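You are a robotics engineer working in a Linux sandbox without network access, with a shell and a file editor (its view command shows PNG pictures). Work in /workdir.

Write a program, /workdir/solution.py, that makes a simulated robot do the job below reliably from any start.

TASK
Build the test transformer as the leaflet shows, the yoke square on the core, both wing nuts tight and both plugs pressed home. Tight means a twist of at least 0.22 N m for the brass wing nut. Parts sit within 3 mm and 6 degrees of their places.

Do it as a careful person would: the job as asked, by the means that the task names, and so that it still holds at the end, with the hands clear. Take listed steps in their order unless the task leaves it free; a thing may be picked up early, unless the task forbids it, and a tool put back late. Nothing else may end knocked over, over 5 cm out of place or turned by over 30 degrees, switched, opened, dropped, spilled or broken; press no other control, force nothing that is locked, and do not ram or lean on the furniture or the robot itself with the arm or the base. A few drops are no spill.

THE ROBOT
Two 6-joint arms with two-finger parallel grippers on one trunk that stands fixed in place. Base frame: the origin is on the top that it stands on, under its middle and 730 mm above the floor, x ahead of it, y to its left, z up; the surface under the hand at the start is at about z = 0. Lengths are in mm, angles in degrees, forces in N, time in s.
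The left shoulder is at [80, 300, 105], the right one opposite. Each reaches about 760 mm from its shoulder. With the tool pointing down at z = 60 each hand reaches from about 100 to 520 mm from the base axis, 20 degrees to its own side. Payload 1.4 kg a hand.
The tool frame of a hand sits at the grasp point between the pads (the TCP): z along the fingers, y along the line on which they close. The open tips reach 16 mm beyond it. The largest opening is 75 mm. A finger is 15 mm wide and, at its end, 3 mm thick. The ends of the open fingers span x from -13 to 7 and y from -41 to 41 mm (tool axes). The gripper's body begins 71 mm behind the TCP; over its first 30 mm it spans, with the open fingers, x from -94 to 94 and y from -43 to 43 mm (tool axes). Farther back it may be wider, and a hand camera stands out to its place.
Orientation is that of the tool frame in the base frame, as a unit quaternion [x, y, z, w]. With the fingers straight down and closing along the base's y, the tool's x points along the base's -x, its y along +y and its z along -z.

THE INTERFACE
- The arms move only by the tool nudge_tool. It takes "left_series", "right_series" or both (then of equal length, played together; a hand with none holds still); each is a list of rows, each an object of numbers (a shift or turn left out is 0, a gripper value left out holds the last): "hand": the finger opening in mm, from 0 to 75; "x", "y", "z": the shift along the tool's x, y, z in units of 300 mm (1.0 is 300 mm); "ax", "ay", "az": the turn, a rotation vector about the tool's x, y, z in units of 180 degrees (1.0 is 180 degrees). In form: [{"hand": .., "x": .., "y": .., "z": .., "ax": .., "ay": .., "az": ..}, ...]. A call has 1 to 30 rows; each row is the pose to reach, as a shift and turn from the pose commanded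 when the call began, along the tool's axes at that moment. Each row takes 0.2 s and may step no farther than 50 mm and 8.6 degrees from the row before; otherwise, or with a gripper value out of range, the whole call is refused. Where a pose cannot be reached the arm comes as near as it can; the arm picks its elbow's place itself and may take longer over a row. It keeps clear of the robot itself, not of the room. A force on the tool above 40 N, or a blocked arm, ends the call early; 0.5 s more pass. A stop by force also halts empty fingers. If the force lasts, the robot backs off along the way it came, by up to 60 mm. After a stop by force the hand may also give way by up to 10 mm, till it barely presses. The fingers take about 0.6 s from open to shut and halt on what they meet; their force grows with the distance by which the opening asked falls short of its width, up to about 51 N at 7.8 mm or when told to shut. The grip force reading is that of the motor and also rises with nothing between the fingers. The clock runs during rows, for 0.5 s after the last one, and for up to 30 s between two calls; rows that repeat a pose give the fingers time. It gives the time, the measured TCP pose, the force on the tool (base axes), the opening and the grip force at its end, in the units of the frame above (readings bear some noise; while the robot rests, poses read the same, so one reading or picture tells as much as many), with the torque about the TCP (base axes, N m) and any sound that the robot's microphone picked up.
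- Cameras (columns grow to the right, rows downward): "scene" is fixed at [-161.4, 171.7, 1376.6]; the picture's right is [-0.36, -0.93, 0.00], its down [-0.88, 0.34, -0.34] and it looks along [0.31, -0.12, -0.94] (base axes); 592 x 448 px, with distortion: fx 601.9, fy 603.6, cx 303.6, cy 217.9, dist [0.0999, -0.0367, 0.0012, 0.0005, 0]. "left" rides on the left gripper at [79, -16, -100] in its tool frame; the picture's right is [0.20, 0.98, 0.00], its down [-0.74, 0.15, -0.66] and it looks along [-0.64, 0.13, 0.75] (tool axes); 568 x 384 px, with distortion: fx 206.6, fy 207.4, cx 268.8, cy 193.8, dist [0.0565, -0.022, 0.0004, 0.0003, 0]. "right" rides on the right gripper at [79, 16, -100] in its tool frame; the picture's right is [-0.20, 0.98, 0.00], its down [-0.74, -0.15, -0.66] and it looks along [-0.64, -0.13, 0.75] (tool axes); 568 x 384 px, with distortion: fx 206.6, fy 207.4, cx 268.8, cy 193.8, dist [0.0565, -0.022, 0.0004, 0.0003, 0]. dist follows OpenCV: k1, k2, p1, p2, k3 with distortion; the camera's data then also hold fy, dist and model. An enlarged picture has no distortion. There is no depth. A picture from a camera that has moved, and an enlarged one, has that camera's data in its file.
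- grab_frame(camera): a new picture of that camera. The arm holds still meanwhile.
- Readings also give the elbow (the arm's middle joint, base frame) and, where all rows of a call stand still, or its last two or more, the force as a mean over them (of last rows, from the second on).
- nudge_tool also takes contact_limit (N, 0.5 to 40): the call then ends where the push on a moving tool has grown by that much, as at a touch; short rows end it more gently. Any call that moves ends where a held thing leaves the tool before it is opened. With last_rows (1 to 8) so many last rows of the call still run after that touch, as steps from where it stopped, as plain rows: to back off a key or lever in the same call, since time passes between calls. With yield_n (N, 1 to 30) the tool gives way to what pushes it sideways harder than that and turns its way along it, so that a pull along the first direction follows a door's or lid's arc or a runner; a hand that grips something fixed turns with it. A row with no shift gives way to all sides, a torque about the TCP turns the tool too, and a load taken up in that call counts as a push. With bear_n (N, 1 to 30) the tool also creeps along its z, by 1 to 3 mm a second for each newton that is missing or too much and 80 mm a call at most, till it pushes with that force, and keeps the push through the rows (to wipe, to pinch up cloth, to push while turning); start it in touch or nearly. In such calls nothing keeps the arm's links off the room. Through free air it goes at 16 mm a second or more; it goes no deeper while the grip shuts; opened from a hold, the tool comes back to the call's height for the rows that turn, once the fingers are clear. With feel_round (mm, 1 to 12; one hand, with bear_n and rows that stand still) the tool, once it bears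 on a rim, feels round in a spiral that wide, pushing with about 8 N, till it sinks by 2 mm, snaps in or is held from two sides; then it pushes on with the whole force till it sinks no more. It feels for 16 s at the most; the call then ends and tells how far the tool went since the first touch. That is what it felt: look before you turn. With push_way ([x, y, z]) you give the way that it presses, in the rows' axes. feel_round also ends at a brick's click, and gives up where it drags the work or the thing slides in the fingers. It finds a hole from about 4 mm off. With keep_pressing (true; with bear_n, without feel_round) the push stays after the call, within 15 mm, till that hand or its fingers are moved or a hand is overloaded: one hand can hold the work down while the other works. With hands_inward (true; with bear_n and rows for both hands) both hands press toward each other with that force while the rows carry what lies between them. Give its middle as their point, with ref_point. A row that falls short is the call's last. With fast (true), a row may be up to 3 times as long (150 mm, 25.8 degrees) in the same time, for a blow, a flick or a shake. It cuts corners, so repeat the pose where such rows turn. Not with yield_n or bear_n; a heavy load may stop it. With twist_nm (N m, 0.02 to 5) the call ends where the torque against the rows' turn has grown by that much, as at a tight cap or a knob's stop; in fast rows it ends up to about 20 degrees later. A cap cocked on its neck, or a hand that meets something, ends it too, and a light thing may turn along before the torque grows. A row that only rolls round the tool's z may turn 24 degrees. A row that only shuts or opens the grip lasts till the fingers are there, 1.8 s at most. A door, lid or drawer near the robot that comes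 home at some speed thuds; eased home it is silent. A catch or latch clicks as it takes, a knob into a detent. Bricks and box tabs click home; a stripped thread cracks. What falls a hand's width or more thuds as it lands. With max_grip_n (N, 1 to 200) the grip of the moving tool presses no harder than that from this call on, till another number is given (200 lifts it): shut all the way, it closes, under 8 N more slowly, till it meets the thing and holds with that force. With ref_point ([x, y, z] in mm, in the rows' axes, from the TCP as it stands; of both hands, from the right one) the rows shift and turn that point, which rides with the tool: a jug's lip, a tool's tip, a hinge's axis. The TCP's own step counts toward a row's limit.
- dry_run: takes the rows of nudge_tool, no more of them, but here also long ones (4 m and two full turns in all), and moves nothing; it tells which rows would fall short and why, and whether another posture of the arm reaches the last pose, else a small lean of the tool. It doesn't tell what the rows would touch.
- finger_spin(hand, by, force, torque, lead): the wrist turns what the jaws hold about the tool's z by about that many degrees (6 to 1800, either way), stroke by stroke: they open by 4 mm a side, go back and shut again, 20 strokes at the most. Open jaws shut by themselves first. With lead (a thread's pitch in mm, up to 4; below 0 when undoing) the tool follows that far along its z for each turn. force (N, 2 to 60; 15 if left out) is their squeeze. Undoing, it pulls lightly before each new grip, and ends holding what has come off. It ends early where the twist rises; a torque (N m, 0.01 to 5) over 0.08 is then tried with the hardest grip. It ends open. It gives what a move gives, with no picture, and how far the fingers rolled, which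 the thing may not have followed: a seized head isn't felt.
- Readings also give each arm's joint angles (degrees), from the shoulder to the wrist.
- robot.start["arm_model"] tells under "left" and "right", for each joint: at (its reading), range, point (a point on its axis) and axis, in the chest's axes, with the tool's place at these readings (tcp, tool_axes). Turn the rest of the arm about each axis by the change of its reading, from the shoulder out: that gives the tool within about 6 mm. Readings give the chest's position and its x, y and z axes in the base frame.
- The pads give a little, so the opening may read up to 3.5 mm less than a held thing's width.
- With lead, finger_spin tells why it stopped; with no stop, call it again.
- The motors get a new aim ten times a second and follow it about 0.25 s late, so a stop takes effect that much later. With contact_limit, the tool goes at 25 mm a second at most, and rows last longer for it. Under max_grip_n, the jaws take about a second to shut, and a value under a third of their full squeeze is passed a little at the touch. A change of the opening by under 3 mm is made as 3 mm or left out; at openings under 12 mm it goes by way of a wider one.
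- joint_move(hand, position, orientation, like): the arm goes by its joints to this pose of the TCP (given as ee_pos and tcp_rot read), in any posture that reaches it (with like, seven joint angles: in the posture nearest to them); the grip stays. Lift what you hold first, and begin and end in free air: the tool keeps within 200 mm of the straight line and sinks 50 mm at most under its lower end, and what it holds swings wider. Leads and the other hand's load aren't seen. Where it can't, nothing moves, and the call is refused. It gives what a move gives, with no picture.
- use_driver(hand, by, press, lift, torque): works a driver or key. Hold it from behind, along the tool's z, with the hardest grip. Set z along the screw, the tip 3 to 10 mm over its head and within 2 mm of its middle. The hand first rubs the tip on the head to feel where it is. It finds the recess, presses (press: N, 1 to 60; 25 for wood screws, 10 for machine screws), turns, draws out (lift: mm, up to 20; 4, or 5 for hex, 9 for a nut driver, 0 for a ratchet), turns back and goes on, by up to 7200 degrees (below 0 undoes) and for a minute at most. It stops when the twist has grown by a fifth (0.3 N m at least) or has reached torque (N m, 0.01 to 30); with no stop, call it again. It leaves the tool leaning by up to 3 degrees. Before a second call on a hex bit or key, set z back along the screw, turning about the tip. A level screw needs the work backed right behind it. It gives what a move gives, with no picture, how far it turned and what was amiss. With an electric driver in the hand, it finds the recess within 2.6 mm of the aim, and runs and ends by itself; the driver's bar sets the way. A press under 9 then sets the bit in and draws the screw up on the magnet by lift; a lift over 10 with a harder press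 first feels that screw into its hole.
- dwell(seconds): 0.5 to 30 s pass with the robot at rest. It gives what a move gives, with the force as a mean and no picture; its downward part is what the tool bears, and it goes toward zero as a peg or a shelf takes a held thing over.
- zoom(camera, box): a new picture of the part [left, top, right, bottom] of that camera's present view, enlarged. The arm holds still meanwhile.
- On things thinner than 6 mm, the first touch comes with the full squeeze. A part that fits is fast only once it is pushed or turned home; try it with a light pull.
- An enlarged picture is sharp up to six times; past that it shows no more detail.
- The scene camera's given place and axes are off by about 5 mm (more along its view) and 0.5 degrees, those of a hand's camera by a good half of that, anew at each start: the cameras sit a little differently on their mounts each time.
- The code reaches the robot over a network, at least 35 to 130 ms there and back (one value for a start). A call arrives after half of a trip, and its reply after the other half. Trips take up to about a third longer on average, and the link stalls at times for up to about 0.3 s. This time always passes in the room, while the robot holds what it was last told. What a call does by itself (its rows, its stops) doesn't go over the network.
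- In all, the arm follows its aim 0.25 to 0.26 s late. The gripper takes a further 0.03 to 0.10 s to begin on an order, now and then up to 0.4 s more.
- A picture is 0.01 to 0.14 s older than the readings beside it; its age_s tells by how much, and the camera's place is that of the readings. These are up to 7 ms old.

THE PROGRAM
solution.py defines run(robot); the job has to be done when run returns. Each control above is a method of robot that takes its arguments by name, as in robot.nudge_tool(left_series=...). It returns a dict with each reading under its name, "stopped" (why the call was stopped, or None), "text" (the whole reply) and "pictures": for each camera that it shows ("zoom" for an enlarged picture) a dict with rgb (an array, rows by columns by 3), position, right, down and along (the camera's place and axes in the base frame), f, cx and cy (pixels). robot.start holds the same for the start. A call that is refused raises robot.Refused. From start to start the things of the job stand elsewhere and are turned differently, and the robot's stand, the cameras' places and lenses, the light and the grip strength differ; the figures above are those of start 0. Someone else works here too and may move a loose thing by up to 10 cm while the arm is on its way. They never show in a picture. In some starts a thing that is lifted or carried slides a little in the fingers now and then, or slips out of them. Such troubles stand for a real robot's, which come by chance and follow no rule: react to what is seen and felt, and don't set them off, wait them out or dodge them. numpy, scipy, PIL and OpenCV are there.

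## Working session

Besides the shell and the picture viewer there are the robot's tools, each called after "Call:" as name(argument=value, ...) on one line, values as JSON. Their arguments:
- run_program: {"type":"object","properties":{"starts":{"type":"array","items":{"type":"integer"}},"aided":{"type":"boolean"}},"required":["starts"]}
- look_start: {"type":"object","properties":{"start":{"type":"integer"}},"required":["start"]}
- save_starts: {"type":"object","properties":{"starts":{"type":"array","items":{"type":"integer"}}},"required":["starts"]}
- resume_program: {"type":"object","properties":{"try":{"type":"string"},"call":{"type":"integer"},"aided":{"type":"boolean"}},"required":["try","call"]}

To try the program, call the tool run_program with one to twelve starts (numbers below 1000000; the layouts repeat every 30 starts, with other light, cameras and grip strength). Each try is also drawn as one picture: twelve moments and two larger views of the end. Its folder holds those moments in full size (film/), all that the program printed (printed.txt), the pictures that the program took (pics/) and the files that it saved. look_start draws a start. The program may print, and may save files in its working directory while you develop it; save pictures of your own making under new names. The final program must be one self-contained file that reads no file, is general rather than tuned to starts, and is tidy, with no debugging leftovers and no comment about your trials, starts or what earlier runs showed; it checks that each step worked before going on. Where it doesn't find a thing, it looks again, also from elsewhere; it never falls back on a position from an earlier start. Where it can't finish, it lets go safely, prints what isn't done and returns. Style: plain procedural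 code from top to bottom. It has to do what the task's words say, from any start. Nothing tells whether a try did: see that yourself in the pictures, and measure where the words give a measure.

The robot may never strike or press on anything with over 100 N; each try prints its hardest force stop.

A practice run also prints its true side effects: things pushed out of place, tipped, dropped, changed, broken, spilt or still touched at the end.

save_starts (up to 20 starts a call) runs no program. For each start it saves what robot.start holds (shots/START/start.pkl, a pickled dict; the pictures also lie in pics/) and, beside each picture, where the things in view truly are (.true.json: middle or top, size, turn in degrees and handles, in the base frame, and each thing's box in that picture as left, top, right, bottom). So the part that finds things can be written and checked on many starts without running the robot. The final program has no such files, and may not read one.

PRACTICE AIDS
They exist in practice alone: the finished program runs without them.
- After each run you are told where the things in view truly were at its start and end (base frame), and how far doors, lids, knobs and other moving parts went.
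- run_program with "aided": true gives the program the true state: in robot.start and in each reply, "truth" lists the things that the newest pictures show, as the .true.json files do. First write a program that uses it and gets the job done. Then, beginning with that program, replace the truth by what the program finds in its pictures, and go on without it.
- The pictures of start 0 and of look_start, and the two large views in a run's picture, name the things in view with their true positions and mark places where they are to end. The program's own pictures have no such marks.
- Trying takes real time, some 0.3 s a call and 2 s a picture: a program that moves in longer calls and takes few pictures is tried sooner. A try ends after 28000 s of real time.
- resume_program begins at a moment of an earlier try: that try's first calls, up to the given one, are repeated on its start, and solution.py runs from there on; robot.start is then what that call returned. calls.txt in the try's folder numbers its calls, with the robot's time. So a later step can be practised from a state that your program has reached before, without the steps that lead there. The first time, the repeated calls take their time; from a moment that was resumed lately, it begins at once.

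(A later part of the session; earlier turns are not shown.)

View /workdir/w/b.png

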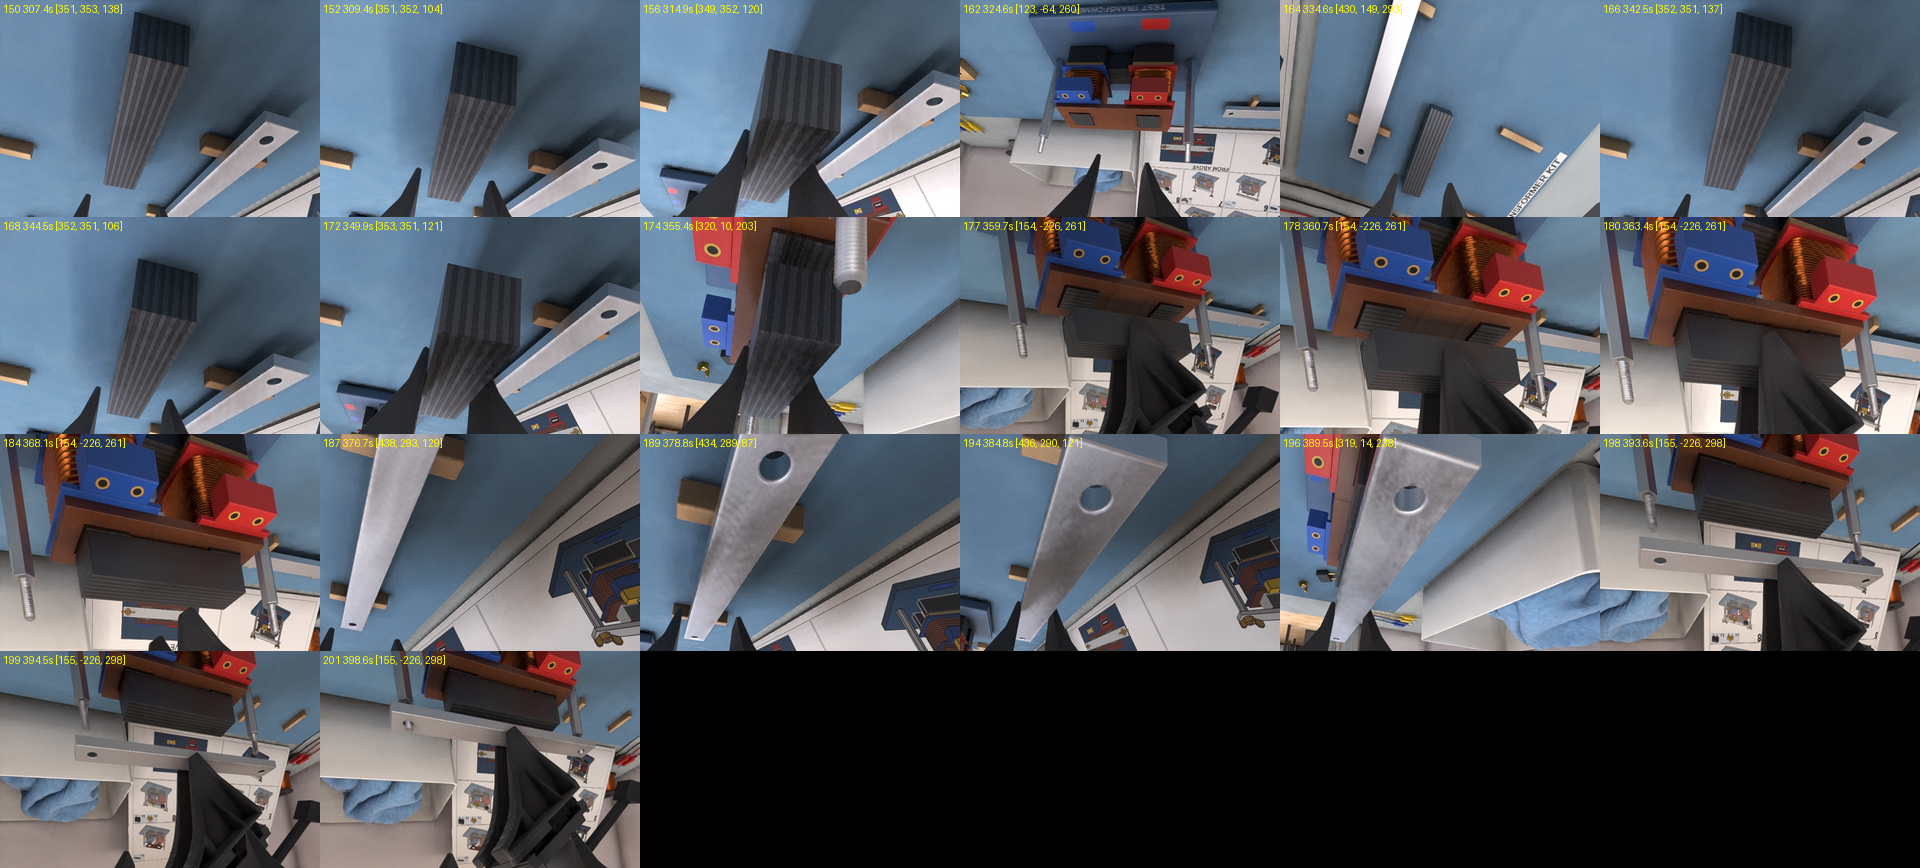

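View /workdir/w/a.png

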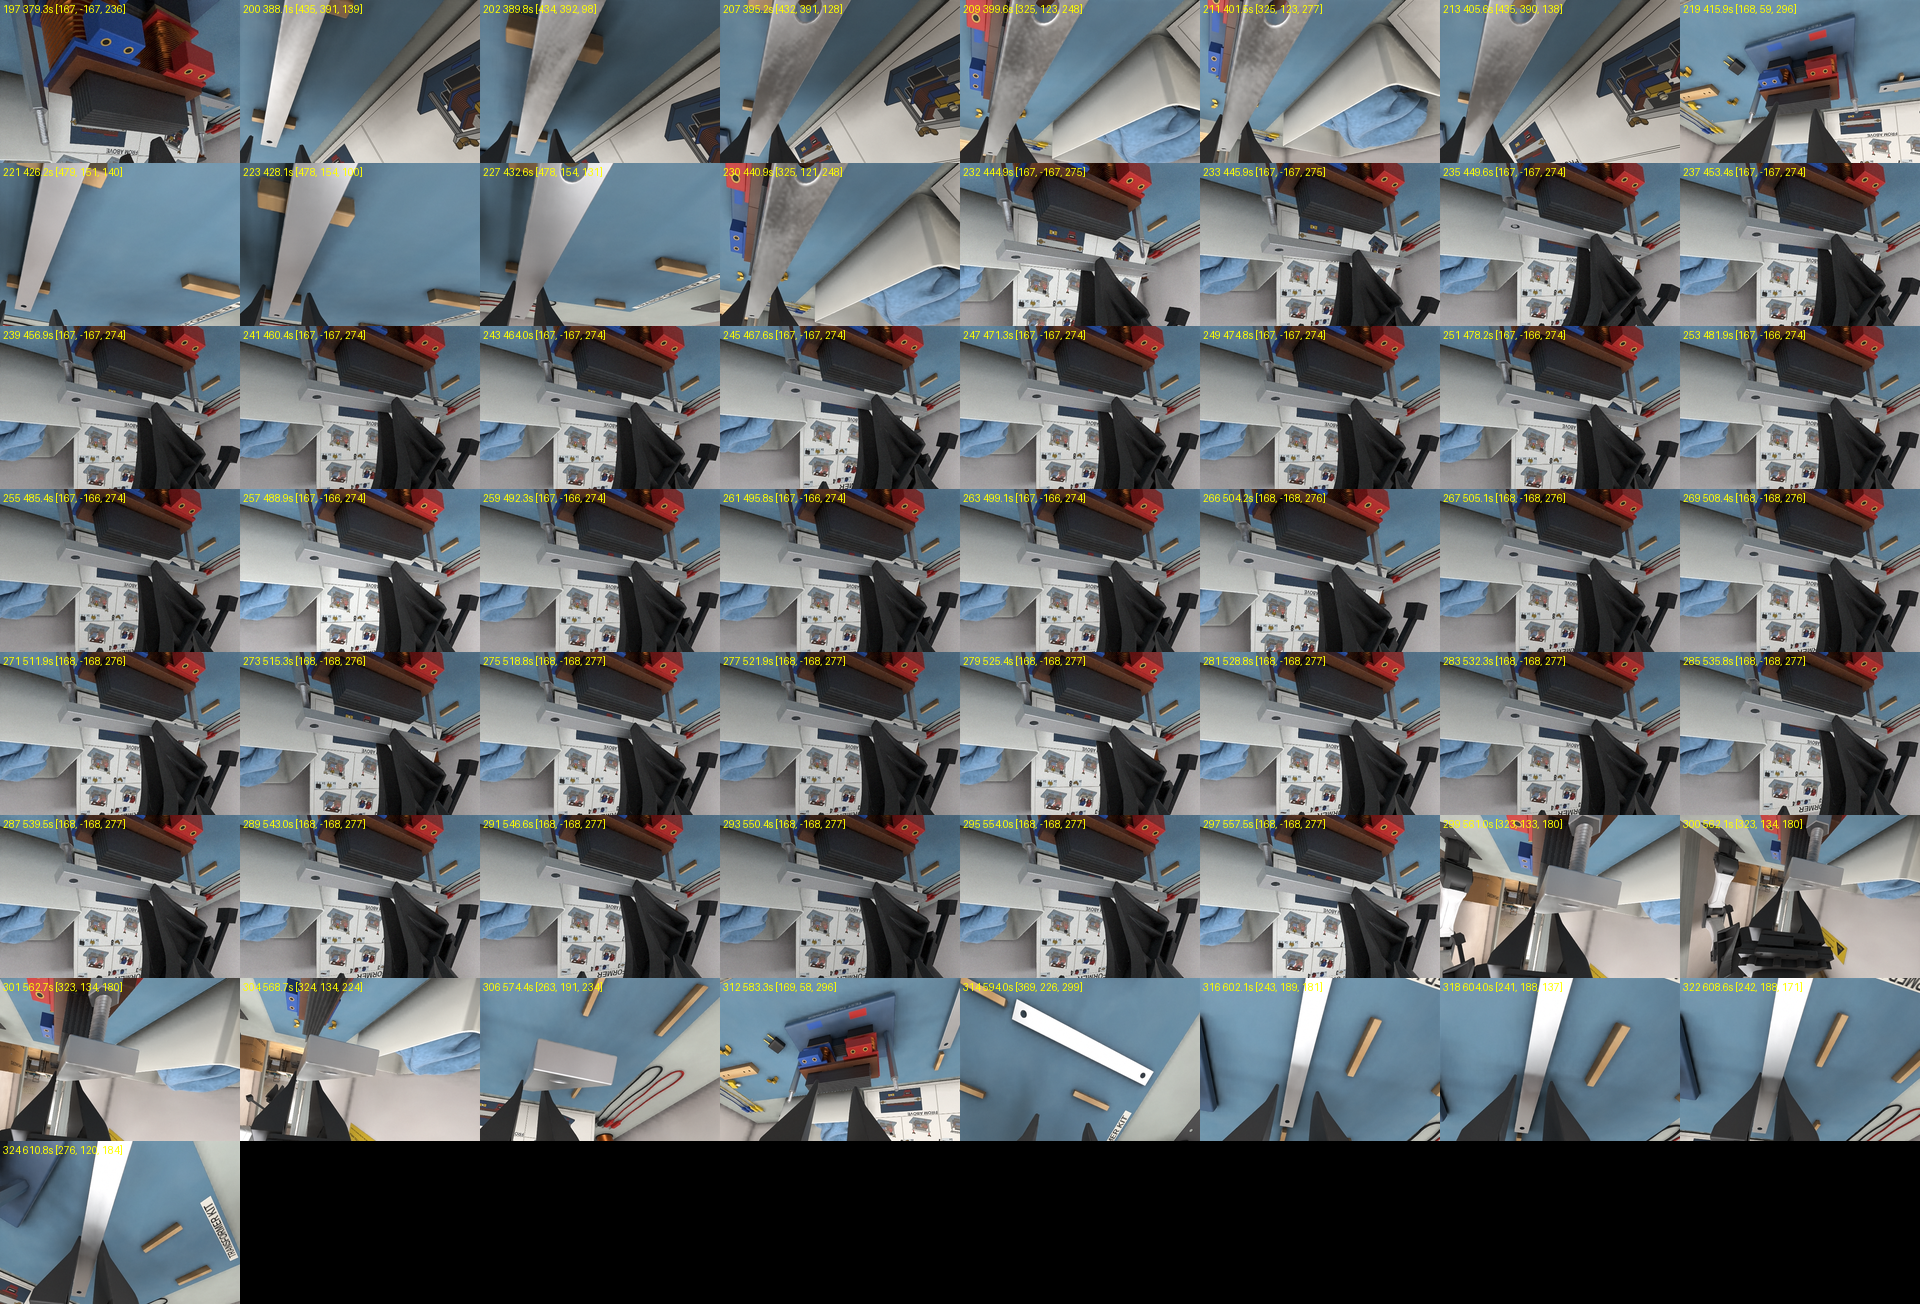

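```bash
cd /workdir; ls -la; cmp solution.py final_028.py && echo same; diff -r src src_028 && echo srcsame; wc -l solution.py src/*
```

```text
total 552
drwxr-xr-x  18 agent agent   4096 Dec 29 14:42 .
drwxr-xr-x  22 root  root    4096 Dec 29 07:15 ..
-rw-r--r--   1 agent agent 118202 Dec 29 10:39 final_022.py
-rw-r--r--   1 agent agent 118790 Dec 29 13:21 final_025.py
-rw-r--r--   1 agent agent 120267 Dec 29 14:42 final_028.py
-rwxr-xr-x   1 agent agent    207 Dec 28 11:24 mk.sh
drwxr-xr-x   2 agent agent   4096 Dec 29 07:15 pics
drwxr-xr-x 175 agent agent   4096 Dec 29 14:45 runs
drwxr-xr-x  32 agent agent   4096 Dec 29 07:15 shots
-rw-r--r--   1 agent agent 120267 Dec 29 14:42 solution.py
drwxr-xr-x   2 agent agent   4096 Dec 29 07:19 src
drwxr-xr-x   2 agent agent   4096 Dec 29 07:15 src_009
drwxr-xr-x   2 agent agent   4096 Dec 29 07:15 src_011
drwxr-xr-x   2 agent agent   4096 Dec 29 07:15 src_012
drwxr-xr-x   2 agent agent   4096 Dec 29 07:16 src_013
drwxr-xr-x   2 agent agent   4096 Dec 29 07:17 src_015
drwxr-xr-x   2 agent agent   4096 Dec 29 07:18 src_018
drwxr-xr-x   2 agent agent   4096 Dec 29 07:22 src_021
drwxr-xr-x   2 agent agent   4096 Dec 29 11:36 src_022
drwxr-xr-x   2 agent agent   4096 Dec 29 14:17 src_025
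drwxr-xr-x   2 agent agent   4096 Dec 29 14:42 src_028
drwxr-xr-x   3 agent agent   4096 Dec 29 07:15 start0
drwxr-xr-x   2 agent agent   4096 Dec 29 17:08 w
same
srcsame
  2373 solution.py
   108 src/00_head.py
   124 src/10_shapes.py
    28 src/15_parts.py
   134 src/20_fit.py
   174 src/25_paint.py
   141 src/30_arm.py
   167 src/40_room.py
   162 src/50_move.py
    87 src/60_look.py
   314 src/65_find.py
   218 src/70_grips.py
   441 src/75_handle.py
   203 src/80_nuts.py
   117 src/90_build.py
  4791 total
```

```bash
cd /workdir; cat src/10_shapes.py; cat w/plug252.py; cat src/15_parts.py
```

```text
# ---------------------------------------------------------------- solid models

def block(x, y, z, rounded=0.0):
    """The corner points of a box with these ranges."""
    corners = np.array([(a, b, c) for a in x for b in y for c in z], float)
    if not rounded:
        return corners
    out = np.sign(corners - corners.mean(0))
    ways = unit(np.array([(a, b, 3 - a - b) for a in range(4) for b in range(4 - a)], float))
    return (corners[:, None] + rounded * out[:, None] * (ways - 1)).reshape(-1, 3)


def rod(x, y, rings, facets=16):
    """The points of an upright round body with rings of (radius, z)."""
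    a = np.arange(facets) * 2 * np.pi / facets
    return np.vstack([np.c_[x + r * np.cos(a), y + r * np.sin(a), np.full(facets, z)] for r, z in rings])


def faces_of(points):
    planes = ConvexHull(points).equations
    return planes[np.unique(planes.round(4), axis=0, return_index=True)[1]]


def edges_of(points, spacing):
    """Samples of a convex body's edges: point, direction, both faces' normals, length, sharpness."""
    hull, rows = ConvexHull(points), []
    for i, corners in enumerate(hull.simplices):
        for k, j in enumerate(hull.neighbors[i]):
            n1, n2 = hull.equations[i, :3], hull.equations[j, :3]
            if j > i and n1 @ n2 < 0.9999:
                a, b = points[corners[k - 1]], points[corners[k - 2]]
                count = int(np.ceil(norm(b - a) / spacing))
                along = a + (b - a) * ((np.arange(count) + 0.5) / count)[:, None]
                rest = np.r_[unit(b - a), n1, n2, norm(b - a) / count, n1 @ n2 < 0.6]
                rows.append(np.c_[along, np.tile(rest, (count, 1))])
    return np.vstack(rows)


def model(bodies=(), fill=(), outlines=(), hollows=(), spacing=1.0):
    """Bodies and fill are (paint, points) and hide things; bodies, outlines and hollows have edges."""
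    edges = [edges_of(p, spacing) for p in (*[p for _, p in bodies], *outlines)]
    for points in hollows:
        rim = edges_of(points, spacing)
        rim[:, 6:12] = 0
        edges.append(rim[rim[:, 13] > 0])
    paints, solids = zip(*bodies, *fill)
    low, high = np.array([p.min(0) for p in solids]), np.array([p.max(0) for p in solids])
    return {"edges": np.vstack([np.zeros((0, 14)), *edges]), "paints": paints,
            "faces": [faces_of(p) for p in solids], "middles": (low + high) / 2, "halves": (high - low) / 2,
            "corners": block(*zip(low.min(0), high.max(0)))}


def pierced(paint, x, y, z, at=(0.0,)):
    """A slab with square holes for the core's legs, as the arguments of model()."""
    h = 13.6
    cuts = [-y] + [c + s for c in at for s in (-h, h)] + [y]
    fill = [block((-x, -h), (-y, y), z), block((h, x), (-y, y), z)]
    fill += [block((-x, x), cuts[i:i + 2], z) for i in range(0, len(cuts), 2)]
    return {"fill": [(paint, p) for p in fill], "outlines": [block((-x, x), (-y, y), z)],
            "hollows": [block((-h, h), (c - h, c + h), z) for c in at]}


def stand_model(*more):
    bodies = [("slate", block((-60, 60), (-105, 105), (14, 28.4), 3.6)), ("dark", block((-13, 13), (-29, 29), (28, 54))), *more]
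    for s, paint in ((1, "red"), (-1, "blue")):
        bodies += [("dark", block((-13, 13), (s * 29, s * 55), (28, 120))),
                   ("any", rod(0, s * 90, [(6, 28), (6, 145.7)], 6)),
                   ("any", rod(0, s * 90, [(3, 145.7), (3, 167.2), (2.2, 168)])),
                   (paint, block((-54, -42), (s * 27, s * 57), (27, 28.5)))]
        bodies += [("dark", block((t * 13.3, t * 23.8), (s * 18.2, s * 65.7), (28.3, 53.8))) for t in (1, -1)]
    return model(bodies, spacing=1.5)


def coil_model(paint):
    top, bottom = pierced(paint, 28, 28, (47.5, 50)), pierced(paint, 28, 28, (0, 2.5))
    winding = [("copper", block((-25, 25), (-25, 25), (2.5, 44), 3))]
    sockets = [rod(-36.1, y, [(r, 49), (r, 50)], 24) for y in (-9.5, 9.5) for r in (2.3, 3.6)]
    return model([(paint, block((-44, -25), (-18.8, 18.8), (31, 50)))], top["fill"] + bottom["fill"] + winding,
                 top["outlines"] + bottom["outlines"], top["hollows"] + sockets)


def nut_model():
    wing = [(6.5, 1.25), (16.5, 7.9), (17, 9.3), (17, 17.6), (16.3, 19.2), (15.2, 19.9), (10.9, 19.9), (9.9, 19.3), (6.5, 12.1)]
    wings = [np.array([(x, s * y, z) for x in (-1.5, 1.5) for y, z in wing]) for s in (1, -1)]
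    return model([("brass", p) for p in (rod(0, 0, [(7.5, 0), (7.5, 11)], 32), *wings)],
                 hollows=[rod(0, 0, [(3.36, 0), (3.36, 11)], 24)], spacing=0.7)


def plug_model(paint, height, extras=()):
    pins = [("brass", rod(0, y, [(1.88, 0), (1.88, -14), (1.1, -15)])) for y in (-9.5, 9.5)]
    return model([(paint, block((-6.5, 6.5), (-16, 16), (0, height), 2)), *pins, *extras], spacing=0.8)


BULB = rod(0, 0, [(5.9 * np.cos(a), 28.45 + 5.9 * np.sin(a)) for a in np.radians(range(-50, 76, 25))])
SHAPES = {
    "stand": stand_model(),
    "stand with bar": stand_model(("steel", block((-11, 11), (-102, 102), (146, 154)))),
    "spacer": model(**pierced("tan", 24, 24, (0, 8))),
    "red coil": coil_model("red"),
    "blue coil": coil_model("blue"),
    "plate": model(**pierced("brown", 24, 68, (0, 6), (-42, 42))),
    "yoke": model([("dark", block((-13, 13), (-55, 55), (0, 26)))]),
    "bar": model([("steel", block((-11, 11), (-102, 102), (0, 8)))],
                 hollows=[rod(0, y, [(3.7, 7), (3.7, 8)], 24) for y in (-90, 90)]),
    "nut": nut_model(),
    "bridging plug": plug_model("dark", 26),
    "lamp plug": plug_model("yellow", 18, [("any", rod(0, 0, [(5, 18), (5, 22.45)])), ("any", BULB)]),
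    "holder": model([("tan", block((-15, 15), (-65, 65), (0, 16)))],
                    hollows=[rod(0, y, [(2.7, 15), (2.7, 16)]) for y in (-49.5, -30.5, 30.5, 49.5)]),
    "plate rack": model([("tan", block((-30, 30), (s * 59.4, s * 67), (0, 11.8))) for s in (1, -1)]),
    "bar rack": model([("tan", block((-24.6, 24.6), (s * 56.2, s * 63.6), (0, 11.8))) for s in (1, -1)]),
}


def tips_model(opening):
    """The outlines of the fingertips."""
    points = np.array([(5.1, 0, 14.8), (6.2, 0, 13.7), (-5.4, 0, 14.8), (5.1, 1.5, 14.8), (6.2, 2.55, 13.7), (-5.4, 1.5, 14.8),
                       (6.05, -0.1, -6), (-23.1, -0.1, -6), (6.05, 6.2, -6), (-23.1, 3, -6)])
    tips = model([("dark", (points + (0, opening / 2, 0)) * (1, s, 1)) for s in (1, -1)], spacing=0.4)
    tips["edges"] = tips["edges"][tips["edges"][:, 2] > -5.5]
    tips["edges"][:, 13] = 0
    return tips


import sys,pickle,json,glob
exec(''.join(open(f).read() for f in sorted(glob.glob('/workdir/src/*.py'))))
from PIL import Image
np.set_printoptions(precision=1,suppress=True,linewidth=170)
st=pickle.load(open('runs/027_start222/state_205.pkl','rb'));S.update(st)
run='028_start252'
calls=[l.split() for l in open('runs/%s/calls.txt'%run) if l.split()[3]=='zoom']
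fs=sorted(glob.glob('runs/%s/pics/*_zoom.json'%run),key=lambda f:int(f.split('/')[-1].split('_')[0]))
Z={int(c[0]):f for c,f in zip(calls,fs)}
mat=mat_tint(tints(np.array(Image.open(sorted(glob.glob('runs/%s/pics/*_left.png'%run))[0]).convert('RGB'))))
def load(c):
    shot=json.load(open(Z[c]));shot['rgb']=np.array(Image.open(Z[c][:-4]+'png').convert('RGB'))
    return prepare(shot,mat),camera_pose(shot)
def draw(pic,items):
    im=pic['image'].astype(np.uint8).copy()
    for shape,pose,col in items:
        e=seen_edges(shape,pose,pic,[],2.0,3000)
        for p in to_pixels(pic,apply(pose,e[:,:3]))+0.5: cv2.circle(im,tuple(int(v) for v in p),1,col,-1)
    return im
shape=SHAPES['bridging plug'];back=inv(S['left']['mount'])
screens=[(hand_model(31),back,1.5)]
if __name__=='__main__':
  pic,C=load(374);T=C@back
  best=None
  for z in (-2,2):
    for dx in (-4,0,4):
      for yaw in (-37,):
        pose=shift(*T[:3,3])@turn('z',bearing(T[:2,2]))@shift(dx+4,0,z-8)@turn('y',90)@turn('x',180)@shift(0,0,-15)
        f=match(shape,inv(C)@pose,pic,screens,spread(3,2,3,3,5,3),0.9)
        if best is None or f['worth']>best['worth']: best=f
  print('374',best['met'],best['like'],best['worth'],(C@best['pose'])[:3,2]*100)
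  pickle.dump(best['pose'],open('w/p252.pkl','wb'))
  ims=[draw(pic,[(shape,best['pose'],(0,255,0))])]
  S['left']['grip']=S['left']['mount']@best['pose']
  for c in (377,379,381,383,385):
    pic,C=load(c);items=[]
    for scale,col in ((1,(0,255,0)),(2,(0,255,255)),(6,(255,0,255))):
        f=match(shape,best['pose'],pic,screens,grip_doubt('left',scale),0.75)
        print(c,scale,'met %.2f like %.2f worth %.2f n %d sup %.2f'%(f['met'],f['like'],f['worth'],f['count'],f['support']),to_six(inv(best['pose'])@f['pose']))
        items.append((shape,f['pose'],col))
    ims.append(draw(pic,items[1:2]))
  Image.fromarray(np.vstack([np.hstack(ims[:3]),np.hstack(ims[3:])])).save('w/a.png')
# ---------------------------------------------------------------- the parts and how they may lie

MAT, FOOT = 10.0, 28.4  # the heights of the board's mat and of the stand's foot
ROUND, HALF, QUARTER = range(0, 360, 15), range(0, 180, 12), range(0, 90, 15)
ON_SIDE = [turn("y", 90), turn("x", 90), turn("x", -90), turn("x", 180)]


def resting(shape, attitude=EYE, raised=0.0):
    """The pose in which a model lies on the mat in this attitude."""
    return shift(0, 0, MAT + raised - apply(attitude, shape["edges"][:, :3])[:, 2].min()) @ attitude


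def rests(kind):
    """How a part may lie, the usual ways first: (pose, the turns about the vertical that differ)."""
    shape = SHAPES[kind]
    if kind in ("plate", "bar"):
        return [(resting(shape, raised=12), HALF), (resting(shape), HALF)]
    if kind.endswith("coil"):
        return [(resting(shape, attitude), ROUND) for attitude in (EYE, *ON_SIDE)]
    if kind.endswith("plug"):
        odd = [(resting(shape, turn("x", 90)), ROUND)] + [(resting(shape, turn("x", 180)), HALF)] * (kind == "bridging plug")
        return [(resting(shape, turn("y", 90)), ROUND), (resting(shape, raised=1), HALF), *odd]
    if kind == "nut":  # upright, on the hub and one wing, or on the hub's rim and both wings
        lying = [turn("y", 90) @ turn("z", 19.5), turn("y", 90) @ turn("z", -19.5), turn("y", 124)]
        return [(resting(shape), HALF)] + [(resting(shape, attitude), ROUND) for attitude in lying]
    return [(resting(shape), QUARTER if kind == "spacer" else HALF)]
```

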